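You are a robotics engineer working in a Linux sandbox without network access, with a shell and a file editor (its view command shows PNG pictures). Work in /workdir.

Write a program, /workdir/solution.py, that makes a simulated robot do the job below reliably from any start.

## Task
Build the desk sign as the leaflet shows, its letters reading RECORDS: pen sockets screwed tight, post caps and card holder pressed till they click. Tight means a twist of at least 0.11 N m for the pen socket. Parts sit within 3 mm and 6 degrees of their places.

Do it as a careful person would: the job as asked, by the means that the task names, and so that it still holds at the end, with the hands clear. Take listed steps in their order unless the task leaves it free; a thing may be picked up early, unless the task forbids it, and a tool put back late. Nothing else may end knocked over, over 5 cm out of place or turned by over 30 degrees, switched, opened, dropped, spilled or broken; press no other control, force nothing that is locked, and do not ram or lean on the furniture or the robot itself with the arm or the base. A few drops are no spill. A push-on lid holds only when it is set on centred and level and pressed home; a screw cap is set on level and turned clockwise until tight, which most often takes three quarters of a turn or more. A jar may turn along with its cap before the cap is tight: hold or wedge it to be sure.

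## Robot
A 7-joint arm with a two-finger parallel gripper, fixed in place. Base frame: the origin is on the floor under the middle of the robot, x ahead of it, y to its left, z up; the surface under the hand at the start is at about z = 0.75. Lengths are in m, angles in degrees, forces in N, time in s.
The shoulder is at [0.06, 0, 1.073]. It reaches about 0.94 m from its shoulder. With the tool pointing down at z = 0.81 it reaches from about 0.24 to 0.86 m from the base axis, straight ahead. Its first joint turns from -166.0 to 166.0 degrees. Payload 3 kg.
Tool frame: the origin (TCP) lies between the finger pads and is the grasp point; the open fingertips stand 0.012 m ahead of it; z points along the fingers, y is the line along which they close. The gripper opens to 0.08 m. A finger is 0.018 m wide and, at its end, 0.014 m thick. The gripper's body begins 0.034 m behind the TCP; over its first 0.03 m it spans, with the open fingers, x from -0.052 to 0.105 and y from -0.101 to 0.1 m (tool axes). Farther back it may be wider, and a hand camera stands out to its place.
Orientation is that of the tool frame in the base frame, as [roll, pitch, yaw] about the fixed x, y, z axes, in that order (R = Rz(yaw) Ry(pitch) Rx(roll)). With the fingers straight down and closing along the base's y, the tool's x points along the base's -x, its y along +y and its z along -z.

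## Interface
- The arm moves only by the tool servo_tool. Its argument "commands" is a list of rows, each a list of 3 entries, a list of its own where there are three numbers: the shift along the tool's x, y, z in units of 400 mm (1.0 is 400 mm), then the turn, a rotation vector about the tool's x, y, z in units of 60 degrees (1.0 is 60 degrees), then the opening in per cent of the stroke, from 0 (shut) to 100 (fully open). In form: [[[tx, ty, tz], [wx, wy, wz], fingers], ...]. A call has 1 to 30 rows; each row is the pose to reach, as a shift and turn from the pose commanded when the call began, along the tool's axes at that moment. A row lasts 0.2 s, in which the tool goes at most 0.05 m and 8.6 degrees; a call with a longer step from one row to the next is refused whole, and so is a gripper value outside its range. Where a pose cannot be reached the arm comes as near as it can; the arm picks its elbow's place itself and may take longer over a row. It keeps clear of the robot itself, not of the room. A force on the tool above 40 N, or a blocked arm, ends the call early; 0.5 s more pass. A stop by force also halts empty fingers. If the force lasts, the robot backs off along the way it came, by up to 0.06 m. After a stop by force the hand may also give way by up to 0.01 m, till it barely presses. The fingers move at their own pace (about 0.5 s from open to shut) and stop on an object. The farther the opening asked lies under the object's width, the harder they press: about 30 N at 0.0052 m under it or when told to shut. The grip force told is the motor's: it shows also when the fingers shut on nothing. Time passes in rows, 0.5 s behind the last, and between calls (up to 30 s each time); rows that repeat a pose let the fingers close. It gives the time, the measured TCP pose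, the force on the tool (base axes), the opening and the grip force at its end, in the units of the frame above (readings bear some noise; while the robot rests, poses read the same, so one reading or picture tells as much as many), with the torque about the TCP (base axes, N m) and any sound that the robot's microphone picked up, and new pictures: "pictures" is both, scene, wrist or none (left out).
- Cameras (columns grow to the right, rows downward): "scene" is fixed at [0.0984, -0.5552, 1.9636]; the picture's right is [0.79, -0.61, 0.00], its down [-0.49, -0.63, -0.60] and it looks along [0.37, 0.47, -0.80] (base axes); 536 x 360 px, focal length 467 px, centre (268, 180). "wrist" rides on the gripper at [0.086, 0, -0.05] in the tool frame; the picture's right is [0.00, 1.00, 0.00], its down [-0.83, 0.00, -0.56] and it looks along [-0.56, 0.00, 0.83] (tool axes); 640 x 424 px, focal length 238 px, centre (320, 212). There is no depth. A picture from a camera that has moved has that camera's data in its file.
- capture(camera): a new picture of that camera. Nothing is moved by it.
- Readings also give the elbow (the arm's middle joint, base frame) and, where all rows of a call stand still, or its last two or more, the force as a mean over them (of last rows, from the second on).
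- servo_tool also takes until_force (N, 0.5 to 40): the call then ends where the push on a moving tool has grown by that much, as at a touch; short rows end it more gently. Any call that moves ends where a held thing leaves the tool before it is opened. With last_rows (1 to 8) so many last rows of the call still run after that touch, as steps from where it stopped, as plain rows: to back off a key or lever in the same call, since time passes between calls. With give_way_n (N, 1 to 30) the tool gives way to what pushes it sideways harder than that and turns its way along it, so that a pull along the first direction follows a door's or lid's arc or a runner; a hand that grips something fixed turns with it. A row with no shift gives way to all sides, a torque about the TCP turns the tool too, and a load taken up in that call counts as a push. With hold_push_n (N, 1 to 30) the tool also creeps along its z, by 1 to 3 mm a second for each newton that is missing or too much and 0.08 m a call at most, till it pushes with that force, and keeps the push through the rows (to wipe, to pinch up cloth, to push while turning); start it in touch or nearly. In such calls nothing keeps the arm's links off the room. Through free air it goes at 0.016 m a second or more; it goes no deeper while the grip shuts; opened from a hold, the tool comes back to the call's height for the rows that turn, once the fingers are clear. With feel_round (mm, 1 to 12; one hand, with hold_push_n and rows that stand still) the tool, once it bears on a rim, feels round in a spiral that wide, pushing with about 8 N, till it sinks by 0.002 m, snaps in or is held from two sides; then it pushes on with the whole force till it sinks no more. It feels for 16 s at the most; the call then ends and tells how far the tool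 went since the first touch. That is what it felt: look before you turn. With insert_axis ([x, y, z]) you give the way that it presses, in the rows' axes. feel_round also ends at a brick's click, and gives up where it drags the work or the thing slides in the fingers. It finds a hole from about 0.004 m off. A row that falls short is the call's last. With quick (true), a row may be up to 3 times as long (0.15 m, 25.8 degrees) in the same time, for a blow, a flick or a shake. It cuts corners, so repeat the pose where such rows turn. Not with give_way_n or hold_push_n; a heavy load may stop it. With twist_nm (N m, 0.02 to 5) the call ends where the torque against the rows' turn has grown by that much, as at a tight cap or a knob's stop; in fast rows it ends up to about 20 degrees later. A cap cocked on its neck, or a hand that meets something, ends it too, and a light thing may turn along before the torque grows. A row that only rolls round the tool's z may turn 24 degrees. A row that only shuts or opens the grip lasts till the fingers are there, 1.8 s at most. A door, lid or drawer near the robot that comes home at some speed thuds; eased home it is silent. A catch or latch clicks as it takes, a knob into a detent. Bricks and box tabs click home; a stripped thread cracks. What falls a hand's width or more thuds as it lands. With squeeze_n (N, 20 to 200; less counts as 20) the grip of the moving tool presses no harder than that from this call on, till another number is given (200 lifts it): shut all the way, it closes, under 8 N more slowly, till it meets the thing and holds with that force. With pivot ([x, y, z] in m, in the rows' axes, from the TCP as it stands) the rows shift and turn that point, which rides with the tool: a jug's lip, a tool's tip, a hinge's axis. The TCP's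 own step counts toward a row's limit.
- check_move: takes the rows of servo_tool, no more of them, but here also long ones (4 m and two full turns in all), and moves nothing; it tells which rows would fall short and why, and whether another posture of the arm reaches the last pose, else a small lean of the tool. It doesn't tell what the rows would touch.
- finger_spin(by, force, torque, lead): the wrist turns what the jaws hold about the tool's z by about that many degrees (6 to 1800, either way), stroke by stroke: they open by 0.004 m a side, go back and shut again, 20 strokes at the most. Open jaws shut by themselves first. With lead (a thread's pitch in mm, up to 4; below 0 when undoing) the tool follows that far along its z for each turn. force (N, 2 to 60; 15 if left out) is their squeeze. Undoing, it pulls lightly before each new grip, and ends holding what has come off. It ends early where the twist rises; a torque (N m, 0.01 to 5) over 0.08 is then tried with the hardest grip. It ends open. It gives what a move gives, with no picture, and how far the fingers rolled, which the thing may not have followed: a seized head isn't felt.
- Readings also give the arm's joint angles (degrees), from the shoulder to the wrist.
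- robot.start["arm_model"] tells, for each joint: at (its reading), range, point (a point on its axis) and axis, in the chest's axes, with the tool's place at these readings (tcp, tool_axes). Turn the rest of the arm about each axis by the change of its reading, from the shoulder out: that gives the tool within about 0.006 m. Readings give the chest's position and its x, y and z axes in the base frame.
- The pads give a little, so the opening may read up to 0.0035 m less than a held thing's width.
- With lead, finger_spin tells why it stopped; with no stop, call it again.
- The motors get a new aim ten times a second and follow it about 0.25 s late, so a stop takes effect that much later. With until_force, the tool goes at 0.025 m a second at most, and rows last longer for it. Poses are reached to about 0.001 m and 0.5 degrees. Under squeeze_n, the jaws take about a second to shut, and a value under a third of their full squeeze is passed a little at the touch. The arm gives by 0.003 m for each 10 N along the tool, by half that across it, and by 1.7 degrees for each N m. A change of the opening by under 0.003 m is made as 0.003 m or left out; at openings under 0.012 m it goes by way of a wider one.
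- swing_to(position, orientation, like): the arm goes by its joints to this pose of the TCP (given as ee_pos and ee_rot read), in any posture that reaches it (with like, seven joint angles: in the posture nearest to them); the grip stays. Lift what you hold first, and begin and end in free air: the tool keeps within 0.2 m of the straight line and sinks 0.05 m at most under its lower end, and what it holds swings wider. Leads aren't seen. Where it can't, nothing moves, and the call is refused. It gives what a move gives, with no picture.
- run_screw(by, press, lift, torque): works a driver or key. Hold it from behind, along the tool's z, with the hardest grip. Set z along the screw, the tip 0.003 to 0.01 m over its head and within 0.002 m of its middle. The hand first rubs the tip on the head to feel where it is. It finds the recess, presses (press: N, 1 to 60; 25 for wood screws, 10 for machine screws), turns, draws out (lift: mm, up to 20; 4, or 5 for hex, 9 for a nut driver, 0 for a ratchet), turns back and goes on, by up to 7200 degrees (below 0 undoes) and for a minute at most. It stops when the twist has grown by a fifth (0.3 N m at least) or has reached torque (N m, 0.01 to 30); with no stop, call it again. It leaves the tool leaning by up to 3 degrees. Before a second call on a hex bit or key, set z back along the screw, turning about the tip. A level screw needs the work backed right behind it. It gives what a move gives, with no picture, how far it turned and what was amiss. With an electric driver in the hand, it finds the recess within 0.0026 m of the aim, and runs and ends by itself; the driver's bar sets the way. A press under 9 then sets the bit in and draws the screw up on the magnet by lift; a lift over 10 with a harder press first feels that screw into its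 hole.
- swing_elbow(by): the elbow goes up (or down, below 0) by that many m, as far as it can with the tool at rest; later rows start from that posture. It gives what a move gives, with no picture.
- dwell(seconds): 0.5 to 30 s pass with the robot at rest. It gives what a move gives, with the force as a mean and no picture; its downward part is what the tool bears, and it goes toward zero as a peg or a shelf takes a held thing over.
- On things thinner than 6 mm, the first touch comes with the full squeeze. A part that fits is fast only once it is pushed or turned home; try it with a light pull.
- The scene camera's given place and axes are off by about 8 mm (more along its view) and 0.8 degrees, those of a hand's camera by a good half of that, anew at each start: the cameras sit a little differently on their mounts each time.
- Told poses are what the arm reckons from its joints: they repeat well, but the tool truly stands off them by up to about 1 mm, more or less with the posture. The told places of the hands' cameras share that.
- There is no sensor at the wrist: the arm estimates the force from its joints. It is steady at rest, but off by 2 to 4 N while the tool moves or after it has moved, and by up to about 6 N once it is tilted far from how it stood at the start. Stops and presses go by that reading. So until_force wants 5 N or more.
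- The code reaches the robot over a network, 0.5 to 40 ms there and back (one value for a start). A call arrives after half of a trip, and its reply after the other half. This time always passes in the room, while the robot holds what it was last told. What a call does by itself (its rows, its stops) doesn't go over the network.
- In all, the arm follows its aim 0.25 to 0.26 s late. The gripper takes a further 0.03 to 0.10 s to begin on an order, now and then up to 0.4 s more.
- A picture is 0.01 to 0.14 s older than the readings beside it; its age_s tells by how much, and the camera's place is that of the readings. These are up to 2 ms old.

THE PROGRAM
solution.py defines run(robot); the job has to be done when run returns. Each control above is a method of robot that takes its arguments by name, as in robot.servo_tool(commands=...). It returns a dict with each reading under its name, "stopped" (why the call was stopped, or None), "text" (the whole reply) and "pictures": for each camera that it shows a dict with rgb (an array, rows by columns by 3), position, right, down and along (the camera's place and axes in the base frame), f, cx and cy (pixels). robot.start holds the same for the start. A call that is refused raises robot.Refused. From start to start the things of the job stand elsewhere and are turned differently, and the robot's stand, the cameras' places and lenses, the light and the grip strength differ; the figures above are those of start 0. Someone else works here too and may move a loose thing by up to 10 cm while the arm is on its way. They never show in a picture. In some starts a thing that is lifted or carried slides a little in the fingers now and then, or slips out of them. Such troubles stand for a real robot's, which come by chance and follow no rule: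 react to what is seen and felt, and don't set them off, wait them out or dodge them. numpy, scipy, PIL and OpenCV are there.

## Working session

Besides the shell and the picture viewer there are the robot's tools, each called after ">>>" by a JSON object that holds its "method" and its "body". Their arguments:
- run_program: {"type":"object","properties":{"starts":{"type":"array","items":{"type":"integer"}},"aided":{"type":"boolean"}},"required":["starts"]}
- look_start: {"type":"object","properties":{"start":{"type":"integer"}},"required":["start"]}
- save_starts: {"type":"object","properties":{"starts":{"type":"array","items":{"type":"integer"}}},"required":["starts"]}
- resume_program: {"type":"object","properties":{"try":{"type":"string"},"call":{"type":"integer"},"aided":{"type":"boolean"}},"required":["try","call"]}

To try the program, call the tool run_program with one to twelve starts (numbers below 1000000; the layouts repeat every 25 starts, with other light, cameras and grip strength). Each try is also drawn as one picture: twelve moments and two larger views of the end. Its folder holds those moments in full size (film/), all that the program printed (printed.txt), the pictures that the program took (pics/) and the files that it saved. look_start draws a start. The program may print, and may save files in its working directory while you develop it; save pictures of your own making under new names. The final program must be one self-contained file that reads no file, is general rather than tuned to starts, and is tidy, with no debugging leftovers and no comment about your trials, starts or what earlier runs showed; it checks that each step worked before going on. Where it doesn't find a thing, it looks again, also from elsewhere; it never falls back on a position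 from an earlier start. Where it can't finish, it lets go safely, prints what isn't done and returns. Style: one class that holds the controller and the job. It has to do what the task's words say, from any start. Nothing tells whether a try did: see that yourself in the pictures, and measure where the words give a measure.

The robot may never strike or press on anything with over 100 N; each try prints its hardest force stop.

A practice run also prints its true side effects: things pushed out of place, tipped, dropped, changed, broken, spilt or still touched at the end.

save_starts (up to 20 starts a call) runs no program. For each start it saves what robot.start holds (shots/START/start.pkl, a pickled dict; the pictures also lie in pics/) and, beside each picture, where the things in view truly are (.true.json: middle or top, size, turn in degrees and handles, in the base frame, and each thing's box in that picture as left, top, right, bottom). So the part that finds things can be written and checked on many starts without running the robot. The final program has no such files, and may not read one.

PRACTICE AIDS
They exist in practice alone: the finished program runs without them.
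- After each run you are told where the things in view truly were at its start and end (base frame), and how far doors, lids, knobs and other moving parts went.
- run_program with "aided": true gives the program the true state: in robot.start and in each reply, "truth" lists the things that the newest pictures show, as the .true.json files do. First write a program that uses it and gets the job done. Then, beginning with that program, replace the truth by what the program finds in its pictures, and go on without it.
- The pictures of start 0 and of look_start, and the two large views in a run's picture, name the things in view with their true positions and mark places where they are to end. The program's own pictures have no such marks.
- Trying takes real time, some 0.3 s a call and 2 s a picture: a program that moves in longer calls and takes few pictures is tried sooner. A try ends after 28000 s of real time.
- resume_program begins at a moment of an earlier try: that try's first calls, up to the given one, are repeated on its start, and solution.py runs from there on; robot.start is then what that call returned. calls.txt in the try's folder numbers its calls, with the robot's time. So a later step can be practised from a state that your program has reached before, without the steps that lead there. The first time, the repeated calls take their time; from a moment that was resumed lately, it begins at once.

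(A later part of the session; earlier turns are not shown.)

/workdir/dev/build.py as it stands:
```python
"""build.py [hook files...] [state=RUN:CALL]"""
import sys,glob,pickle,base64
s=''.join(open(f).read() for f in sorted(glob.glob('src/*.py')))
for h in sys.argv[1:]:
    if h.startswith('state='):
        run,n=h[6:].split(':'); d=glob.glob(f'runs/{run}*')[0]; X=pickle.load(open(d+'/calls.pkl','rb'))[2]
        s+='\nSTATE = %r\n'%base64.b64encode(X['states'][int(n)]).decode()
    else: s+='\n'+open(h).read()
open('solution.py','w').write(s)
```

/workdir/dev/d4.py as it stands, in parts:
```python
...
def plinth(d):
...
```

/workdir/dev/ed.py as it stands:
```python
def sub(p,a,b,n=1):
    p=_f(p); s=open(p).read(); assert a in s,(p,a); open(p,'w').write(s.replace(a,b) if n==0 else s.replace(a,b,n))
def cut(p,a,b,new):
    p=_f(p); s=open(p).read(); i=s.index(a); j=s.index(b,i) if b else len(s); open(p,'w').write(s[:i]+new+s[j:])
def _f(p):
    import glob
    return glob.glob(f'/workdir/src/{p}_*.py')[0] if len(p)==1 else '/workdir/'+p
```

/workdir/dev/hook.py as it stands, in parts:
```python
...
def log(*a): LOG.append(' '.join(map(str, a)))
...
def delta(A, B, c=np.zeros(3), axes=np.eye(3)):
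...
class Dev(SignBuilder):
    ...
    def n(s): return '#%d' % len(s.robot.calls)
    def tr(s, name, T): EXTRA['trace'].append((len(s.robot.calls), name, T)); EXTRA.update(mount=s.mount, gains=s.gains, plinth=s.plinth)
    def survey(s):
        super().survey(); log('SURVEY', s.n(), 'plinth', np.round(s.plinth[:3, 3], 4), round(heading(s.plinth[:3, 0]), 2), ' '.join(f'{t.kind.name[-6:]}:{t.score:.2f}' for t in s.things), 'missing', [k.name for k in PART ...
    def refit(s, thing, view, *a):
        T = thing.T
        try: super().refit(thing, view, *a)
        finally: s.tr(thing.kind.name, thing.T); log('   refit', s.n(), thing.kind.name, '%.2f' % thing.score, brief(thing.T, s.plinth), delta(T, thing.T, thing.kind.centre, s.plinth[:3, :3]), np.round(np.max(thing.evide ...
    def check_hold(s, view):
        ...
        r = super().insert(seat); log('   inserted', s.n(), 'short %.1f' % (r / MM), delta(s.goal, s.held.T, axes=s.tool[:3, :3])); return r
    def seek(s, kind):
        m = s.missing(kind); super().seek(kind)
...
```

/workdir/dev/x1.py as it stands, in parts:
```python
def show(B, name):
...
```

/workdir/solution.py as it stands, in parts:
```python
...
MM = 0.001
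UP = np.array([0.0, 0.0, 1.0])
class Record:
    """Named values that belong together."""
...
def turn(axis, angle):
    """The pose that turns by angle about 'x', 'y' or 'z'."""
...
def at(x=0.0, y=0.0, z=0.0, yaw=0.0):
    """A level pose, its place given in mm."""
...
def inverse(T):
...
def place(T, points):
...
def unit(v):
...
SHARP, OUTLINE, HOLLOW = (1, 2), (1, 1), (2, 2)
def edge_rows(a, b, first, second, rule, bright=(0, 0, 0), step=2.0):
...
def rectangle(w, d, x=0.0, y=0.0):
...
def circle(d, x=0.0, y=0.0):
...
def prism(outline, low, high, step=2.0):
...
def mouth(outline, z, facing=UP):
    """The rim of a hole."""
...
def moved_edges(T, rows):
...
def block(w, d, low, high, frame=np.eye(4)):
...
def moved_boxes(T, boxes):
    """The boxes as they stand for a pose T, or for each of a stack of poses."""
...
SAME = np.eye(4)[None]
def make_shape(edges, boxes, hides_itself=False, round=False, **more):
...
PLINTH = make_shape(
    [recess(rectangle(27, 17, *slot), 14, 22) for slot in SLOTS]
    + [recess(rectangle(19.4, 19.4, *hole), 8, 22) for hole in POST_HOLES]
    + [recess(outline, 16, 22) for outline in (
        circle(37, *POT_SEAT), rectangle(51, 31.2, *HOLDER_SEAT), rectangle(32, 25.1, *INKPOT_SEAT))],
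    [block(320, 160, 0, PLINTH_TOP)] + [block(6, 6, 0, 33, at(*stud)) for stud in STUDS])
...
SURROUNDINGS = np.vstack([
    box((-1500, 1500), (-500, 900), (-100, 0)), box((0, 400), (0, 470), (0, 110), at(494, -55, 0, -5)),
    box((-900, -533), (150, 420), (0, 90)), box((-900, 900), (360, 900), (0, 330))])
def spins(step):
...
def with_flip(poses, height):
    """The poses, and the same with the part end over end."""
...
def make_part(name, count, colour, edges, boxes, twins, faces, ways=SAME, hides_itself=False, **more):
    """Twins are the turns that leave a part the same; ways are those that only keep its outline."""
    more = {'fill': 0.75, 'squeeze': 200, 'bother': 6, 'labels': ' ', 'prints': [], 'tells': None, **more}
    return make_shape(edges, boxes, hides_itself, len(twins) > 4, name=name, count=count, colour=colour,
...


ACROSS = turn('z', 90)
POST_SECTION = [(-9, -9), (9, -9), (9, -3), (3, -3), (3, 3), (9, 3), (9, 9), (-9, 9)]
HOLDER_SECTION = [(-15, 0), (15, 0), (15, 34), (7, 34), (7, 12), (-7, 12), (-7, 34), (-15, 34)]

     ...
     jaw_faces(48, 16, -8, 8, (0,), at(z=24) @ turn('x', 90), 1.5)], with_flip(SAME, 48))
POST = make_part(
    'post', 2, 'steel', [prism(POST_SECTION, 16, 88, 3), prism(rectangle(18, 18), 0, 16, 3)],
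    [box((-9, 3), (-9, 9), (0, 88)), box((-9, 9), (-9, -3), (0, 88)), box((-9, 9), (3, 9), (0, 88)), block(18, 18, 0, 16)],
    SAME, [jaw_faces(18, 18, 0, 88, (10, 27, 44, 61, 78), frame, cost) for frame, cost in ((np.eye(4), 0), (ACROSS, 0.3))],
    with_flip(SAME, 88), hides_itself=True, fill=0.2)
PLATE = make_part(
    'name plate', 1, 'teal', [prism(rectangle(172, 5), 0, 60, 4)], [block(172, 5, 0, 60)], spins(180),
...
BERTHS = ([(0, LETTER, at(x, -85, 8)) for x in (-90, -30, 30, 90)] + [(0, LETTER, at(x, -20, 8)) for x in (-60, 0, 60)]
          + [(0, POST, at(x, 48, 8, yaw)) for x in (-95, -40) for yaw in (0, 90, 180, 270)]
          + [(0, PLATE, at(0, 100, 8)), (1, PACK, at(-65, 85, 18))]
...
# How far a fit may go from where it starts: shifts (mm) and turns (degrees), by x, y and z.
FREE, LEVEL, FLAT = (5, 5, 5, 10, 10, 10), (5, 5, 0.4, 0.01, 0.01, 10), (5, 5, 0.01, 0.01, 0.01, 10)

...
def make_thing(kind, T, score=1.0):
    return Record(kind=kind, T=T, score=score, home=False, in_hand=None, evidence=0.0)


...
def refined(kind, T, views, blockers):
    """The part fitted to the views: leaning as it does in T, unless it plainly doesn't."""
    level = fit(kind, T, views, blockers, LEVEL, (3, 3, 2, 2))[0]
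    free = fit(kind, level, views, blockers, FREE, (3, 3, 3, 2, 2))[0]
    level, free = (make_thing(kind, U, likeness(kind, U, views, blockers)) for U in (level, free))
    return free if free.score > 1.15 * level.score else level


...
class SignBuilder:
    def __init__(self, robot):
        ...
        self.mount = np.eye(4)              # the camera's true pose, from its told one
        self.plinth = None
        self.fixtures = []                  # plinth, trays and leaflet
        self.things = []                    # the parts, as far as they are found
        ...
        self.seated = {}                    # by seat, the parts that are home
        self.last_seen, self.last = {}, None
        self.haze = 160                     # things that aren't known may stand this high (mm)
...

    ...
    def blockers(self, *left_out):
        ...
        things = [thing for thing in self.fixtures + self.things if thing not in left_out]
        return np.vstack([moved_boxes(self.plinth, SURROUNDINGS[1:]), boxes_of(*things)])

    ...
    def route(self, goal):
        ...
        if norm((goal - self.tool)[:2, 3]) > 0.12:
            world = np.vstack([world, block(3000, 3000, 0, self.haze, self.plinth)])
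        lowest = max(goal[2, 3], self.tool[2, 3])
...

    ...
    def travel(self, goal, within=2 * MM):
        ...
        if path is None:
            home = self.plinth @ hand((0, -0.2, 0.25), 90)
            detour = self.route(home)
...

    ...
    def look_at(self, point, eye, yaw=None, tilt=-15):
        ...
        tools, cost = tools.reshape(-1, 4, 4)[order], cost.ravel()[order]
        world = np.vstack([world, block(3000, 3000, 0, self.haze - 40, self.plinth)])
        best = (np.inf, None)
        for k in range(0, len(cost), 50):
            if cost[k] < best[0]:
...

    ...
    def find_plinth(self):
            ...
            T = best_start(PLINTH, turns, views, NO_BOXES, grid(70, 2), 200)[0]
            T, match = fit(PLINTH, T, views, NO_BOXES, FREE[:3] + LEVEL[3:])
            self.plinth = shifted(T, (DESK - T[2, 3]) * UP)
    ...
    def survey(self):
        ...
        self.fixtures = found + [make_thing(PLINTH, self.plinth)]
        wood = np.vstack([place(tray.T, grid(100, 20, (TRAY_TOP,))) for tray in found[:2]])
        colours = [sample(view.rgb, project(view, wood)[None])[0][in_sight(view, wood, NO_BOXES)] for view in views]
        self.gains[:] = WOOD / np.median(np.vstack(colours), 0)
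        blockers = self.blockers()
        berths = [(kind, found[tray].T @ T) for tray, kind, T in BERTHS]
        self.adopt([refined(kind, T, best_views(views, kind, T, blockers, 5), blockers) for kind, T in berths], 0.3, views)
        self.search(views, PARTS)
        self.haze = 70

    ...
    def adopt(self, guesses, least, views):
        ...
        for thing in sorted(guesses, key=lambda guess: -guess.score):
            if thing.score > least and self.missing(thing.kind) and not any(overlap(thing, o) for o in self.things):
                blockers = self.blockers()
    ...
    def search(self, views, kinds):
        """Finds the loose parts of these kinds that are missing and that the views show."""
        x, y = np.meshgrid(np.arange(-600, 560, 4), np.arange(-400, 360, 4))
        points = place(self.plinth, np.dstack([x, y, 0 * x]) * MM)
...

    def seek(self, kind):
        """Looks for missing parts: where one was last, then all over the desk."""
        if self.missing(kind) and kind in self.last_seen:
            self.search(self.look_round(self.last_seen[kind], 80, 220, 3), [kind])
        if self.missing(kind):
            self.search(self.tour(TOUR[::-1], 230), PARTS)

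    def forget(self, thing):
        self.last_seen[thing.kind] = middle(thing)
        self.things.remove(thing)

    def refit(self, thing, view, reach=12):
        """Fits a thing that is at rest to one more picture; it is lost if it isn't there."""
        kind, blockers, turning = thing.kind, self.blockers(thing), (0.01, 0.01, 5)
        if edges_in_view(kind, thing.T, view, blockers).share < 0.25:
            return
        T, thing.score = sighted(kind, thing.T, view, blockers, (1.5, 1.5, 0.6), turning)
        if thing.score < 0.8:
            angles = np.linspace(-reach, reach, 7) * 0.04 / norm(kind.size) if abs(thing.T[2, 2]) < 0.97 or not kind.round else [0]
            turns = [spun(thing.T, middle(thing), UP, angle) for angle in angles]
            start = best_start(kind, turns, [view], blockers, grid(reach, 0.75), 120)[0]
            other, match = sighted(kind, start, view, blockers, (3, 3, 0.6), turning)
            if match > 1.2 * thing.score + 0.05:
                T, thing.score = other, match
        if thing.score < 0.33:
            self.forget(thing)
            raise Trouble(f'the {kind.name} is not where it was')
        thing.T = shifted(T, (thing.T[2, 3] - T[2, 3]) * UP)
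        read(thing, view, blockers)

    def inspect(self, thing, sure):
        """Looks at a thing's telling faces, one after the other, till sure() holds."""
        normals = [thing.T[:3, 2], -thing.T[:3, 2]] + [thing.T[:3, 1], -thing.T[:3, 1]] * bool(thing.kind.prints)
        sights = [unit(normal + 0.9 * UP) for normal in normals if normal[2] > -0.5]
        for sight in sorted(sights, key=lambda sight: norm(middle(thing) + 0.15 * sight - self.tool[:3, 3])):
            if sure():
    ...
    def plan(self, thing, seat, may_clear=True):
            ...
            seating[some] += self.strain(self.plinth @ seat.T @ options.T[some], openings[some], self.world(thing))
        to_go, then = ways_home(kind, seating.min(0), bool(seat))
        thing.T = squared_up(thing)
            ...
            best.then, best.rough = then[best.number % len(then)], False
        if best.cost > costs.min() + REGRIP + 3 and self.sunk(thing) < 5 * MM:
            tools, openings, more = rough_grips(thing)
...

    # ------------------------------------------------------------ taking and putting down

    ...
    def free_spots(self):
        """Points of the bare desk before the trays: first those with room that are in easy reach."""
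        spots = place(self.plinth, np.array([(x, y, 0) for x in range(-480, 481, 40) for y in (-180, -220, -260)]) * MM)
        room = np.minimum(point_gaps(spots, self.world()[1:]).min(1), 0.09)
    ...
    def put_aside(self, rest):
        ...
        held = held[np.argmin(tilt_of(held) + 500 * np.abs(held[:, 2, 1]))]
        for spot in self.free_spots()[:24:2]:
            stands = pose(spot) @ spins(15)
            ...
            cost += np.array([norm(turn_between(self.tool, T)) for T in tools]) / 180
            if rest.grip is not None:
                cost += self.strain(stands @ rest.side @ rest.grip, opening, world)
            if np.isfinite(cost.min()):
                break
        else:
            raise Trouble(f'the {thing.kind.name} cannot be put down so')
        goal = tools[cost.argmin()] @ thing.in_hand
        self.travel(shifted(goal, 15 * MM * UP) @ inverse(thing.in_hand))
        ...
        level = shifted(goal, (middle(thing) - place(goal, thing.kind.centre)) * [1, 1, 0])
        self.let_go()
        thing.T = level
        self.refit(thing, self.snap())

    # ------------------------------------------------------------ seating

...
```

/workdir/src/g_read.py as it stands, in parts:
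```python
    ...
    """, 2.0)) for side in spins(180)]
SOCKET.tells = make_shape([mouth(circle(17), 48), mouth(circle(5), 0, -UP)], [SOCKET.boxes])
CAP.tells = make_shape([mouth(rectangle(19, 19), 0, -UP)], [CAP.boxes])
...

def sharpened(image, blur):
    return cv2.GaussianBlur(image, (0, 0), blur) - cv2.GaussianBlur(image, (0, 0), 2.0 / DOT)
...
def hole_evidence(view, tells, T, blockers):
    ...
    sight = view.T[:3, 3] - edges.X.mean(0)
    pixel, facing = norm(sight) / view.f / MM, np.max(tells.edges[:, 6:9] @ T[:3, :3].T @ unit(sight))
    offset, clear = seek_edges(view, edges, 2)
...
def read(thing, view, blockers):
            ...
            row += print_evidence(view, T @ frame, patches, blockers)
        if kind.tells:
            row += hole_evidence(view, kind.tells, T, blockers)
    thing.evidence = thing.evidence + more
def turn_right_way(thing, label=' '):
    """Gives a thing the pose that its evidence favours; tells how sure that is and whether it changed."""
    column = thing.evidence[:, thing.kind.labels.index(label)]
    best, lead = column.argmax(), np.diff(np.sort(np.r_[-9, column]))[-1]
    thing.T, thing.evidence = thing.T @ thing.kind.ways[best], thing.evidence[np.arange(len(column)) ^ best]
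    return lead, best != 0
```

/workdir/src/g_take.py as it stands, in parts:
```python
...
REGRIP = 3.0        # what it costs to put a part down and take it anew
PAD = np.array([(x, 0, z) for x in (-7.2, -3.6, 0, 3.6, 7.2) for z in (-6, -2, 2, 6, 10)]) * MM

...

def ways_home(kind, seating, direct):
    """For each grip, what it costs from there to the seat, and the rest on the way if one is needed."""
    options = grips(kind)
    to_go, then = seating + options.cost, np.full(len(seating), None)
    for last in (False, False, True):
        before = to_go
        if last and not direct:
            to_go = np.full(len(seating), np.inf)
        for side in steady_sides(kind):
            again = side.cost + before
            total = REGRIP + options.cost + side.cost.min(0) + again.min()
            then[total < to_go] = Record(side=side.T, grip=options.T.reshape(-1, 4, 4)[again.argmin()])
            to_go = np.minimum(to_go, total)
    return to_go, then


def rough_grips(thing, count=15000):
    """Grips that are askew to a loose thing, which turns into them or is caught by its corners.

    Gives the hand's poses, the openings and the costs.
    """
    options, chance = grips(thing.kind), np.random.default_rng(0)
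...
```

```bash
cd /workdir; python - <<'E'
exec(open('dev/ed.py').read())
cut('c',"POST = make_part(","PLATE = make_part(",'''POST = make_part(
    'post', 2, 'steel', [prism(rectangle(18, 18), 0, 88, 3)], [block(18, 18, 0, 88)], SAME,
    [jaw_faces(18, 18, 0, 88, (10, 27, 44, 61, 78), frame, cost) for frame, cost in ((np.eye(4), 0), (ACROSS, 0.3))],
    with_flip(spins(90), 88), fill=0.2)
''')
cut('c',"POST_SECTION =","HOLDER_SECTION =","")
sub('c',"'tells': None,","'tells': [],")
sub('c',"[(0, POST, at(x, 48, 8, yaw)) for x in (-95, -40) for yaw in (0, 90, 180, 270)]","[(0, POST, at(x, 48, 8)) for x in (-95, -40)]")
cut('g_read.py'[0:0]+'src/g_read.py',"SOCKET.tells =","def sharpened",'''
GROOVED = np.array([1.0, 0.0, 0.0])
for kind, marks in (
        (SOCKET, [mouth(circle(17), 48), mouth(circle(5), 0, -UP)]),
        (CAP, [mouth(rectangle(19, 19), 0, -UP)]), (POT, [mouth(circle(30.2), 34)]),
        (POST, [mouth(rectangle(6, 6, 6), 88), edge_rows([9, -9, 16], [9, 9, 16], GROOVED, GROOVED, HOLLOW),
                np.vstack([edge_rows([9, y, 16], [9, y, 88], GROOVED, GROOVED, HOLLOW) for y in (-3, 3)])])):
    kind.tells = [make_shape([rows], [kind.boxes]) for rows in marks]


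''')
R='src/g_read.py'
sub(R,"np.max(tells.edges[:, 6:9] @ T[:3, :3].T @ unit(sight))","unit(sight) @ T[:3, :3] @ tells.edges[0, 6:9]")
sub(R,"""        if kind.tells:
            row += hole_evidence(view, kind.tells, T, blockers)""","""        for tells in kind.tells:
            row += hole_evidence(view, tells, T, blockers)""")
sub(R,"""    column = thing.evidence[:, thing.kind.labels.index(label)]
    best, lead = column.argmax(), np.diff(np.sort(np.r_[-9, column]))[-1]
    thing.T, thing.evidence = thing.T @ thing.kind.ways[best], thing.evidence[np.arange(len(column)) ^ best]
""","""    ways, column = thing.kind.ways, thing.evidence[:, thing.kind.labels.index(label)]
    best, lead = column.argmax(), np.diff(np.sort(np.r_[-9, column]))[-1]
    alike = np.einsum('aij,btij->abt', (ways[best] @ ways)[:, :3, :3], (ways[:, None] @ thing.kind.twins)[..., :3, :3])
    thing.T, thing.evidence = thing.T @ ways[best], thing.evidence[alike.max(2).argmax(1)]
""")
sub('f',"in_hand=None, evidence=0.0)","in_hand=None,\n                  evidence=np.zeros((len(kind.ways), len(kind.labels))) if kind in PARTS else None)")
G='src/g_take.py'
cut(G,"def ways_home(","def rough_grips(",'''def ways_home(kind, seating, direct):
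    """For each grip, what it costs from there to the seat and the rest on the way, if one is needed.

    A rest is a side to lay the part on, with the next grip and the cost from there. All are given, too.
    """
    options = grips(kind)
    to_go, then = seating + options.cost, np.full(len(seating), None)
    for last in (False, False, True):
        again = [side.cost + to_go for side in steady_sides(kind)]
        stops = [Record(side=side.T, grip=options.T.reshape(-1, 4, 4)[cost.argmin()], cost=REGRIP + cost.min())
                 for side, cost in zip(steady_sides(kind), again)]
        if last and not direct:
            to_go = np.full(len(seating), np.inf)
        for side, stop in zip(steady_sides(kind), stops):
            total = options.cost + side.cost.min(0) + stop.cost
            then[total < to_go] = stop
            to_go = np.minimum(to_go, total)
    return to_go, then, stops


''')
sub('j',"to_go, then = ways_home(","to_go, then, stops = ways_home(")
cut('j',"        if best.cost > costs.min() + REGRIP + 3","    # ------------------------------------------------------------ taking",'''        stop = max(stops, key=lambda stop: stop.side[2, :3] @ thing.T[2, :3] - 1e-3 * stop.cost)
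        if best.cost > stop.cost + ASKEW + 1 and self.sunk(thing) < 5 * MM:
            tools, openings, costs = rough_grips(thing)
            rough = self.cheapest(thing, tools, openings, costs + stop.cost + ASKEW, may_clear)
            if rough.cost < best.cost:
                best, rough.then, rough.rough = rough, stop, True
        return best

''')
sub(G,"PAD = np","ASKEW = 2.0         # what a grip costs more that isn't square to the part\nPAD = np")
sub('j',"""            if rest.grip is not None:
                cost += self.strain(stands @ rest.side @ rest.grip, opening, world)""","""            cost += np.minimum(self.strain(stands @ rest.side @ rest.grip, opening, world), 20)""")
sub('j',"            if np.isfinite(cost.min()):\n                break\n        else:\n            raise Trouble(f'the {thing.kind.name} cannot be put down so')\n        goal = tools[cost.argmin()] @ thing.in_hand",
"            best = min(best, (cost.min(), tools[cost.argmin()]), key=lambda pair: pair[0])\n            if best[0] < 6:\n                break\n        if best[1] is None:\n            raise Trouble(f'the {thing.kind.name} cannot be put down so')\n        goal = best[1] @ thing.in_hand")
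sub('j',"        for spot in self.free_spots()[:24:2]:","        best = (np.inf, None)\n        for spot in self.free_spots()[:24:2]:")
# the site stays, the plinth may move
for f in 'hij':
    p=_f(f); s=open(p).read()
    s=s.replace("moved_boxes(self.plinth, SURROUNDINGS","moved_boxes(self.site, SURROUNDINGS").replace("self.haze, self.plinth)","self.haze, self.site)").replace("self.haze - 40, self.plinth)","self.haze - 40, self.site)").replace("home = self.plinth @","home = self.site @").replace("spots = place(self.plinth,","spots = place(self.site,")
    if f=='i': s=s.replace("self.plinth","self.site")
    if f=='j': s=s.replace("self.plinth","self.plinth.T")
    open(p,'w').write(s)
sub('h',"        self.plinth = None\n","        self.site = None                    # where the plinth stood at first\n        self.plinth, self.trays = None, []\n")
sub('h',"self.last_seen, self.last = {}, None","self.lost = []                      # the parts that weren't where they seemed to be\n        self.last = None")
sub('i',"        self.fixtures.append(make_thing(PLINTH, self.site))","        self.plinth = make_thing(PLINTH, self.site)\n        self.fixtures.append(self.plinth)")
sub('i',"self.fixtures = found + [make_thing(PLINTH, self.site)]","self.trays, self.fixtures = found[:2], found + [self.plinth]")
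sub('i',"for tray in found[:2]])","for tray in self.trays])")
cut('i',"        blockers = self.blockers()\n        berths =","        self.search(views, PARTS)\n        self.haze","")
sub('i',"""        \"\"\"Finds the loose parts of these kinds that are missing and that the views show.\"\"\"
""","""        \"\"\"Finds the parts of these kinds that are missing and that the views show.\"\"\"
        blockers = self.blockers()
        berths = [(kind, self.trays[tray].T @ T) for tray, kind, T in BERTHS if kind in kinds and self.missing(kind)]
        self.adopt([refined(kind, T, best_views(views, kind, T, blockers, 5), blockers) for kind, T in berths], 0.3, views)
""")
sub('i',"            if thing.score > least and self.missing(thing.kind) and not any(overlap(thing, o) for o in self.things):",
"""            doubts = sum(other.kind is thing.kind and overlap(thing, other) for other in self.lost) - 1
            if (thing.score > least + 0.15 * max(doubts, 0) and self.missing(thing.kind)
                    and not any(overlap(thing, other) for other in self.things)):""")
cut('i',"    def seek(self, kind):","    def refit(",'''    def seek(self, kind):
        """Looks for missing parts: where one was last, then all over the desk."""
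        places = [middle(thing) for thing in self.lost if thing.kind is kind]
        for wide in (False, True) if places else (True,):
            if self.missing(kind):
                views = self.tour(TOUR[::-1], 230) if wide else self.look_round(places[-1], 80, 220, 3)
                for top in (self.plinth, *self.trays):
                    self.follow_up(top, views)
                self.search(views, PARTS if wide else [kind])

    def forget(self, thing):
        self.things.remove(thing)
        self.lost.append(thing)

    def follow_up(self, top, views):
        """Fits the plinth or a tray, with all that stands on it, to new pictures."""
        half = top.kind.boxes[0, 3, :2]
        group = [top] + [thing for thing in self.things if thing is not self.held
                         and (np.abs(place(inverse(top.T), middle(thing))[:2]) < half).all()]
        own = [inverse(top.T) @ thing.T for thing in group]
        shape = make_shape([moved_edges(T, thing.kind.edges) for T, thing in zip(own, group)],
                           [moved_boxes(T, thing.kind.boxes) for T, thing in zip(own, group)], True)
        blockers = self.blockers(*group)
        views = [view for view in views if edges_in_view(shape, top.T, view, blockers, 200).share > 0.2][:6]
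        T, match = fit(shape, top.T, views, blockers, FLAT, (8, 6, 4, 3, 2, 2))
        if views and match < 0.4:
            turns = [top.T @ turn('z', angle) for angle in np.arange(-15, 15.1, 1.5)]
            start = best_start(shape, turns, views[:2], blockers, grid(105, 3), 100)[0]
            T, match = fit(shape, start, views, blockers, FLAT, (8, 6, 4, 3, 2, 2))
        if match > 0.4:
            for thing, U in zip(group, own):
                thing.T = T @ U
        return match

''')
sub('j',"        T, hosts = self.plinth.T @ seat.T,","        self.follow_up(self.plinth, [view])\n        T, hosts = self.plinth.T @ seat.T,")
sub('j',"""                self.let_go()
                self.refit(thing, self.snap())
                thing.home,""","""                self.let_go()
                view = self.snap()
                self.follow_up(self.plinth, [view])
                self.refit(thing, view)
                thing.home,""")
sub('f',"""    free = fit(kind, level, views, blockers, FREE, (3, 3, 3, 2, 2))[0]
""","""    free = fit(kind, level, views, blockers, FREE, (3, 3, 3, 2, 2))[0]
""")
sub('f',"level = fit(kind, T, views, blockers, LEVEL, (3, 3, 2, 2))[0]","level = fit(kind, T, views, blockers, FLAT, (3, 3, 2, 2))[0]")
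sub('d',"FREE, LEVEL, FLAT = (5, 5, 5, 10, 10, 10), (5, 5, 0.4, 0.01, 0.01, 10), (5, 5, 0.01, 0.01, 0.01, 10)","FREE, FLAT = (5, 5, 5, 10, 10, 10), (5, 5, 0.01, 0.01, 0.01, 10)")
sub('i',"FREE[:3] + LEVEL[3:]","FREE[:3] + FLAT[3:]")
p='dev/hook.py'
s=open(p).read().replace("s.plinth","s.site").replace("log('   seat', delta(s.site @ seat.T","log('   seat', delta(s.plinth.T @ seat.T"); open(p,'w').write(s)
sub(p,"    def seek(s, kind):","""    def follow_up(s, top, views):
        T = top.T; m = super().follow_up(top, views); s.tr('plinth', s.plinth.T); log('   follow', s.n(), 'plinth' if top is s.plinth else 'tray', '%.2f' % m, delta(T, top.T, axes=s.site[:3, :3])); return m
    def seek(s, kind):""")
sub(p,"np.round(np.max(thing.evidence, 1), 1) if np.ndim(thing.evidence) and len(thing.evidence) > 1 else ''","np.round(np.sort(np.max(thing.evidence, 1))[::-1][:2], 1) if len(thing.evidence) > 1 else ''")
E
grep -n "LEVEL\|last_seen" src/*.py; python dev/build.py dev/hook.py; python -c "exec(open('solution.py').read())"
```

```text
(no output)
```

>>> {"method": "run_program", "body": {"starts": [14]}}

```text
start 14: the program ran to its end; ended at 666 s after 281 calls; force stops 0; side effects: none; picture: runs/014_start14/film.png
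truly, at the start (base frame, m): sign plinth middle [0.635, 0.01, 0.766], turned -90.0 degrees; letter block middle [0.565, 0.365, 0.78], turned -90.0 degrees; letter block middle [0.63, 0.335, 0.78], turned -90.0 degrees; letter block middle [0.465, 0.235, 0.772], turned 102.0 degrees; letter block middle [0.565, 0.425, 0.78], turned -90.0 degrees; letter block middle [0.63, 0.275, 0.78], turned -90.0 degrees; letter block middle [0.793, 0.42, 0.772], turned -14.0 degrees; letter block middle [0.565, 0.305, 0.78], turned -90.0 degrees; grooved post middle [0.698, 0.43, 0.802], turned -90.0 degrees; grooved post middle [0.698, 0.375, 0.802], turned -90.0 degrees; name plate middle [0.75, 0.335, 0.788], turned -90.0 degrees; red desk pen middle [0.734, -0.413, 0.834], turned -90.0 degrees; blue desk pen middle [0.735, -0.353, 0.834], turned -90.0 degrees; clip pot middle [0.631, -0.275, 0.781], turned -13.0 degrees; card pack middle [0.735, -0.25, 0.794], turned -90.0 degrees; violet inkpot middle [0.567, -0.273, 0.791], turned 67.0 degrees
truly, at the end (base frame, m): sign plinth middle [0.634, 0.011, 0.766], turned -90.0 degrees; letter block middle [0.565, 0.365, 0.78], turned -90.0 degrees; letter block middle [0.63, 0.335, 0.78], turned -90.0 degrees; letter block middle [0.465, 0.235, 0.772], turned 102.0 degrees; letter block middle [0.565, 0.425, 0.78], turned -90.0 degrees; letter block middle [0.63, 0.275, 0.78], turned -90.0 degrees; letter block middle [0.793, 0.42, 0.772], turned -14.0 degrees; letter block middle [0.565, 0.305, 0.78], turned -90.0 degrees; grooved post middle [0.665, 0.123, 0.783], turned 112.0 degrees; grooved post middle [0.692, -0.08, 0.802], turned 88.0 degrees; name plate middle [0.718, 0.164, 0.776], turned -45.0 degrees; red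 desk pen middle [0.734, -0.413, 0.834], turned -90.0 degrees; blue desk pen middle [0.735, -0.353, 0.834], turned -90.0 degrees; clip pot middle [0.631, -0.275, 0.781], turned -13.0 degrees; card pack middle [0.735, -0.25, 0.794], turned -90.0 degrees; violet inkpot middle [0.567, -0.273, 0.791], turned 67.0 degrees
PRINT there is no room to take the name plate
PRINT there is no room to take the name plate
PRINT there is no room to take the name plate
PRINT there is no room to take the name plate
PRINT there is no room to take the name plate
PRINT there is no room to take the name plate
Traceback (most recent call last):
  File "solution.py", line 1838, in run
    else: (EXPERIMENT or Dev.run)(Dev(spy))
          ~~~~~~~~~~~~~~~~~~~~~
calls 281 cpu 48
```

```bash
cd /workdir; awk '/STEP.*post/{f=1} f' runs/014_start14/log.txt | grep -v "until_for=9" | cut -c1-175 | head -60; grep -c . runs/014_start14/log.txt; grep "PRINT\|STEP" runs/014_start14/log.txt
```

```text
STEP #178 post  
  TAKE #178 post   (-419.8 64.3 8.0 | 0.0 0.0 -0.7) tool (-419.8 64.3 69.0 | -180.0 0.0 -0.7) open 24 cost 0.1 home cpu 35
   refit #181 post 0.65 (-418.7 64.6 8.0 | 0.0 0.0 3.2) [1.1 0.3 -0.0 | 0.0 0.0 4.0] [2.1 0. ]
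   refit #184 post 0.65 (-418.7 64.6 8.0 | 0.0 0.0 3.2) [0.0 0.0 0.0 | 0.0 0.0 0.0] [2.1 0. ]
  OVER #186
   hold #189 0.80 [-0.1 -1.0 0.7 | 0.1 0.0 -0.1]
   follow #189 plinth 0.00 [0.0 0.0 0.0 | 0.0 0.0 0.0]
   seat [0.4 -0.3 -0.0 | 0.0 -0.0 0.0]
     #192 servo_ until_for=7 z 85.6 F [-1.6, 1.2, 1.5] gap 18.1 row 7: touch 
     #193 servo_ hold_push=10 feel_roun=4 z 85.6 F [0.6, 1.2, 6.9] gap 18.1  {'the tool went since the first touch': [0.0, -0.0002, 0.0]}
     #194 servo_ until_for=7 z 85.8 F [-0.3, 0.9, -0.7] gap 18.1 row 4: touch 
   inserted #194 short 15.7 [1.0 -0.9 -15.7 | 0.3 -0.1 0.4]
   follow #197 plinth 0.00 [0.0 0.0 0.0 | 0.0 0.0 0.0]
   refit #197 post 0.73 (-85.7 66.2 23.7 | 0.3 0.1 -3.5) [0.2 0.5 -0.0 | -0.0 -0.0 -0.3] [5. 0.]
STEP #197 post  
  TAKE #197 post   (-363.9 66.1 8.0 | 0.0 0.0 -1.3) tool (-363.9 66.1 69.0 | -180.0 0.0 -1.3) open 24 cost 0.1 home cpu 36
   refit #200 post 0.81 (-363.7 64.8 8.0 | 0.0 0.0 0.2) [0.2 -1.3 0.0 | 0.0 0.0 1.5] [ 2.3 -0. ]
   refit #203 post 0.87 (-364.7 64.5 8.0 | 0.0 0.0 0.0) [-0.9 -0.3 0.0 | 0.0 0.0 -0.2] [ 4.2 -0. ]
  OVER #206
   hold #210 0.82 [0.6 1.5 1.0 | -0.0 0.2 -0.0]
   follow #210 plinth 0.63 [-0.3 1.7 0.0 | -0.0 -0.0 -0.0]
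   seat [-0.8 -2.2 -0.0 | -0.0 0.0 -0.0]
     #213 servo_ until_for=7 z 69.3 F [-0.9, 0.3, -1.4] gap 18.1  
   inserted #213 short -0.9 [0.1 -0.1 0.9 | -0.1 -0.1 0.2]
   follow #216 plinth 0.70 [0.2 0.1 0.0 | 0.0 -0.0 0.1]
   refit #216 post 0.82 (89.9 56.1 7.1 | -0.1 0.1 176.1) [-0.5 -0.1 0.0 | 0.0 -0.0 -1.0] [ 5.8 -0. ]
STEP #216 name plate  
  TAKE #216 name plate None (-325.2 117.1 8.0 | 0.0 0.0 -0.0) tool (-325.2 117.1 56.0 | -180.0 0.0 -0.0) open 11 cost 0.1 home cpu 36
   refit #220 name plate 0.84 (-325.1 116.5 8.0 | 0.0 0.0 -0.0) [0.1 -0.6 0.0 | 0.0 0.0 -0.0] [0. 0.]
   refit #223 name plate 0.91 (-324.2 116.5 8.0 | 0.0 0.0 -0.1) [0.9 -0.1 -0.0 | 0.0 0.0 -0.0] [0. 0.]
  OVER #225
     #226 servo_  z 173.4 F [-1.2, 1.6, -1.8] gap 0.0 row 9: the held thing left the tool {'heard': 'thud'}
PRINT the name plate slipped out
   follow #236 plinth 0.00 [0.0 0.0 0.0 | 0.0 0.0 0.0]
   follow #236 tray 0.59 [1.8 -0.8 -0.0 | 0.0 0.0 0.1]
   follow #236 tray 0.00 [0.0 0.0 0.0 | 0.0 0.0 0.0]
   follow #267 plinth 0.62 [-1.0 -1.1 -0.0 | 0.0 -0.0 -0.0]
   follow #267 tray 0.55 [-0.9 0.8 -0.0 | 0.0 -0.0 -0.1]
   follow #267 tray 0.53 [0.7 -0.3 -0.0 | 0.0 -0.0 0.1]
  SEEK #267 name plate 1 -> 0
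PRINT there is no room to take the name plate
PRINT there is no room to take the name plate
PRINT there is no room to take the name plate
PRINT there is no room to take the name plate
PRINT there is no room to take the name plate
PRINT there is no room to take the name plate
PRINT there is no room to take the name plate
Traceback (most recent call last):
  File "solution.py", line 1838, in run
    else: (EXPERIMENT or Dev.run)(Dev(spy))
          ~~~~~~~~~~~~~~~~~~~~~~~^^^^^^^^^^
  File "solution.py", line 1758, in run
    self.build()
    ~~~~~~~~~~^^
  File "solution.py", line 1753, in build
    self.fit_part(seat)
    ~~~~~~~~~~~~~^^^^^^
  File "solution.py", line 1806, in fit_part
    def fit_part(s, *a): s.keep(); log('STEP', s.n(), a[0].kind.name, a[0].label); return super().fit_part(*a)
                                                                                          ~~~~~~~~~~~~~~~~^^^^
130
STEP #55 pen socket  
STEP #116 pen socket  
STEP #178 post  
STEP #197 post  
STEP #216 name plate  
PRINT the name plate slipped out
PRINT there is no room to take the name plate
PRINT there is no room to take the name plate
PRINT there is no room to take the name plate
PRINT there is no room to take the name plate
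PRINT there is no room to take the name plate
PRINT there is no room to take the name plate
PRINT there is no room to take the name plate
    def fit_part(s, *a): s.keep(); log('STEP', s.n(), a[0].kind.name, a[0].label); return super().fit_part(*a)
```

```bash
cd /workdir && ls && wc -l src/*.py dev/*.py && ls runs | tail -20
```

```text
dev
pics
runs
shots
solution.py
src
start0
v
    92 src/a_geom.py
   147 src/b_shapes.py
   116 src/c_parts.py
   210 src/d_vision.py
   121 src/e_arm.py
   143 src/f_find.py
   122 src/g_read.py
   145 src/g_take.py
   196 src/h_motion.py
   170 src/i_look.py
   300 src/j_job.py
    44 dev/ba.py
    42 dev/base.py
     9 dev/build.py
     7 dev/c1.py
     4 dev/cache_things.py
    32 dev/coarse.py
    12 dev/col.py
    21 dev/col2.py
    13 dev/crop.py
    18 dev/d2.py
    48 dev/d3.py
    46 dev/d4.py
    17 dev/d5.py
     8 dev/d6.py
    12 dev/d7.py
    33 dev/d8.py
    16 dev/d9.py
    34 dev/data.py
    54 dev/dims.py
     7 dev/ed.py
    28 dev/faces.py
    18 dev/fake.py
    14 dev/handview.py
    82 dev/hook.py
    29 dev/iktest.py
    26 dev/meas.py
    17 dev/mont.py
    18 dev/o2.py
    19 dev/o3.py
    15 dev/orth.py
    39 dev/rv.py
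    20 dev/stats.py
    51 dev/survey_job.py
    61 dev/t1.py
    19 dev/t10.py
     5 dev/t11.py
     9 dev/t12.py
    14 dev/t13.py
     6 dev/t14.py
    11 dev/t15.py
    17 dev/t16.py
    22 dev/t17.py
    21 dev/t18.py
    11 dev/t2.py
    18 dev/t3.py
    16 dev/t4.py
     9 dev/t5.py
    18 dev/t6.py
    14 dev/t7.py
    26 dev/t8.py
    19 dev/t9.py
     7 dev/tri.py
    10 dev/x1.py
    11 dev/x2.py
  2959 total
006_start9
007_start13
007_start14
007_start15
007_start16
007_start17
007_start18
007_start19
007_start20
007_start21
007_start22
007_start23
007_start24
008_start3
009_start3
010_start3
011_start3
012_start3
013_start14
014_start14
```

```bash
cd /workdir && cat src/a_geom.py src/b_shapes.py
```

```text
"""Builds the desk sign with one arm and the camera on its hand.

Every part is found by fitting its outline to wrist pictures, taken by a grip that is
checked against a model of the desk, stood up first if it lies, and set into the plinth.
Lengths are in m and angles in degrees; poses are 4 x 4 matrices in the base frame.
"""
import itertools

import cv2
import numpy as np
from scipy.optimize import linear_sum_assignment
from scipy.spatial.transform import Rotation

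MM = 0.001
UP = np.array([0.0, 0.0, 1.0])


class Record:
    """Named values that belong together."""

    def __init__(self, **values):
        vars(self).update(values)


# ---------------------------------------------------------------- poses

def pose(p=(0, 0, 0), R=None):
    T = np.eye(4)
    T[:3, 3] = p
    if R is not None:
        T[:3, :3] = R
    return T


def turn(axis, angle):
    """The pose that turns by angle about 'x', 'y' or 'z'."""
    i, j = {'x': (1, 2), 'y': (2, 0), 'z': (0, 1)}[axis]
    T = np.eye(4)
    T[i, i] = T[j, j] = np.cos(np.radians(angle))
    T[j, i] = np.sin(np.radians(angle))
    T[i, j] = -T[j, i]
    return T


def at(x=0.0, y=0.0, z=0.0, yaw=0.0):
    """A level pose, its place given in mm."""
    return pose(np.array([x, y, z]) * MM) @ turn('z', yaw)


def inverse(T):
    return pose(-T[:3, :3].T @ T[:3, 3], T[:3, :3].T)


def place(T, points):
    return np.asarray(points) @ T[:3, :3].T + T[:3, 3]


def shifted(T, by):
    return pose(T[:3, 3] + by, T[:3, :3])


def nudged(T, twist, centre):
    """T after a shift twist[:3] and a turn twist[3:] (radians) about centre."""
    R = Rotation.from_rotvec(twist[3:]).as_matrix()
    return pose(centre + twist[:3] - R @ centre, R) @ T


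def turn_between(A, B):
    """The rotation vector (base axes, degrees) that takes the axes of A to those of B."""
    return Rotation.from_matrix(B[:3, :3] @ A[:3, :3].T).as_rotvec(degrees=True)


def heading(v):
    return np.degrees(np.arctan2(v[1], v[0]))


def wrap(angle):
    return (angle + 180.0) % 360.0 - 180.0


def norm(v):
    return np.linalg.norm(v, axis=-1)


def unit(v):
    return v / np.maximum(norm(v), 1e-12)[..., None]


def hand(p, yaw, tilt=0.0):
    """Fingers down with the camera looking along yaw; tilt swings the fingers that way."""
    return pose(p) @ turn('z', yaw) @ turn('y', 180.0 - tilt)


# ---------------------------------------------------------------- shapes
# A shape is a set of edge points (for pictures) and of boxes (for hiding and for clearance).
# An edge row holds: point, direction, the two faces' normals, the least and the most of those
# faces that look at the camera while the edge shows, and the side on which it is brighter.

SHARP, OUTLINE, HOLLOW = (1, 2), (1, 1), (2, 2)


def edge_rows(a, b, first, second, rule, bright=(0, 0, 0), step=2.0):
    a, b = np.array(a, float), np.array(b, float)
    length = norm(b - a)
    count = max(1, int((length - 1.0) / step))
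    share = 0.5 + (np.arange(count) - (count - 1) / 2) * step / length
    rest = np.r_[(b - a) / length, first, second, rule, bright]
    return np.c_[(a + share[:, None] * (b - a)) * MM, np.tile(rest, (count, 1))]


def sides(outline):
    """For an anticlockwise outline: each side's ends, its normal and that of the side before."""
    outline = np.array(outline, float)
    run = unit(np.roll(outline, -1, 0) - outline)
    out = np.c_[run[:, 1], -run[:, 0], np.zeros(len(run))]
    return zip(outline, np.roll(outline, -1, 0), out, np.roll(out, 1, 0))


def rectangle(w, d, x=0.0, y=0.0):
    return [(x + i * w / 2, y + j * d / 2) for i, j in ((-1, -1), (1, -1), (1, 1), (-1, 1))]


def circle(d, x=0.0, y=0.0):
    a = np.arange(32) * np.pi / 16
    return np.c_[x + d / 2 * np.cos(a), y + d / 2 * np.sin(a)]


def prism(outline, low, high, step=2.0):
    upright = OUTLINE if len(outline) > 16 else SHARP
    return np.vstack([rows for a, b, out, before in sides(outline) for rows in (
        edge_rows([*a, high], [*b, high], out, UP, SHARP, step=step),
        edge_rows([*a, low], [*b, low], out, -UP, SHARP, step=step),
        edge_rows([*a, low], [*a, high], out, before, upright, step=step))])


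def barrel(lower, upper, low, high):
    """The outline of a round stretch that goes from the lower diameter to the upper."""
    return np.vstack([edge_rows([*a * lower, low], [*a * upper, high], out, before, OUTLINE, step=3)
                      for a, _, out, before in sides(circle(1))])


def mouth(outline, z, facing=UP):
    """The rim of a hole."""
    return np.vstack([edge_rows([*a, z], [*b, z], facing, facing, HOLLOW)
                      for a, b, _, _ in sides(outline)])


def recess(outline, floor, rim):
    """The border of a recess's pale floor, as it shows from above."""
    return np.vstack([rows for a, b, out, _ in sides(outline) for rows in (
        edge_rows([*a, floor], [*b, floor], -out, UP, HOLLOW, -out, 2.5),
        edge_rows([*a, rim], [*b, rim], -out, UP, OUTLINE, -out, 2.5))])


def moved_edges(T, rows):
    rows = rows.copy()
    rows[:, :3] = place(T, rows[:, :3])
    for k in (3, 6, 9, 14):
        rows[:, k:k + 3] = rows[:, k:k + 3] @ T[:3, :3].T
    return rows


def box(x, y, z, frame=np.eye(4)):
    """A box between the given bounds (mm): its pose, with the half sizes in the last row."""
    bounds = np.array([x, y, z], float) * MM
    B = frame @ pose(bounds.mean(1))
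    B[3, :3] = np.ptp(bounds, axis=1) / 2
    return B[None]


def block(w, d, low, high, frame=np.eye(4)):
    return box((-w / 2, w / 2), (-d / 2, d / 2), (low, high), frame)


def drum(d, low, high, frame=np.eye(4)):
    return np.vstack([block(0.94 * d, 0.46 * d, low, high, frame @ turn('z', a))
                      for a in (0, 45, 90, 135)])


def moved_boxes(T, boxes):
    """The boxes as they stand for a pose T, or for each of a stack of poses."""
    out = T[..., None, :, :3] @ boxes[..., :3, :]
    out[..., :3, 3] += T[..., None, :3, 3]
    out[..., 3, :] = boxes[..., 3, :]
    return out


def corners(boxes):
    signs = np.array(list(itertools.product((-1, 1), repeat=3)))
    offsets = np.einsum('bij,bkj->bki', boxes[:, :3, :3], signs * boxes[:, None, 3, :3])
    return (boxes[:, None, :3, 3] + offsets).reshape(-1, 3)


def hidden(eye, points, boxes, grow=0.0):
    """Which points some box hides from the eye."""
    if not len(boxes) or not len(points):
        return np.zeros(len(points), bool)
    middle = points.mean(0)
    sight = middle - eye
    rel = boxes[:, :3, 3] - eye
    off = rel - np.clip(rel @ sight / (sight @ sight), 0, 1)[:, None] * sight
    boxes = boxes[norm(off) < norm(boxes[:, 3, :3]) + norm(points - middle).max() + abs(grow)]
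    R, half = boxes[:, :3, :3], boxes[:, None, 3, :3] + grow
    start = np.einsum('bi,bij->bj', eye - boxes[:, :3, 3], R)[:, None]
    run = (points - eye) @ R + 1e-12
    a, b = (-half - start) / run, (half - start) / run
    enter, leave = np.minimum(a, b).max(-1), np.maximum(a, b).min(-1)
    return ((enter < leave) & (enter < 1) & (leave > 0)).any(0)


def box_gaps(A, B):
    """How far apart two equally long lists of boxes are at least, pair by pair."""
    a, b = A[:, :3, :3].swapaxes(1, 2), B[:, :3, :3].swapaxes(1, 2)
    across = np.cross(a[:, :, None], b[:, None]).reshape(-1, 9, 3)
    across = np.where(norm(across)[..., None] > 1e-3, unit(across), a[:, :1])
    axes = np.concatenate([a, b, across], 1)
    apart = np.abs(axes @ (B[:, :3, 3] - A[:, :3, 3])[..., None])
    for S in (A, B):
        apart = apart - np.abs(axes @ S[:, :3, :3]) @ S[:, 3, :3, None]
    return apart[..., 0].max(1)


def point_gaps(points, boxes):
    """The distance from each point to each box."""
    local = np.tensordot(points, boxes[:, :3, :3], (-1, 1))
    local = local - np.einsum('bi,bij->bj', boxes[:, :3, 3], boxes[:, :3, :3])
    return norm(np.maximum(np.abs(local) - boxes[:, 3, :3], 0))


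def clearance(movers, boxes, enough):
    """For each set of moving boxes, its least gap to the fixed boxes, up to enough."""
    gaps = np.full(len(movers), float(enough))
    rough = point_gaps(movers[..., :3, 3], boxes) - norm(movers[..., 3, :3])[..., None]
    which, own, other = np.nonzero(rough < enough)
    for k in range(0, len(which), 20000):
        some = slice(k, k + 20000)
        np.minimum.at(gaps, which[some], box_gaps(movers[which[some], own[some]], boxes[other[some]]))
    return gaps
```

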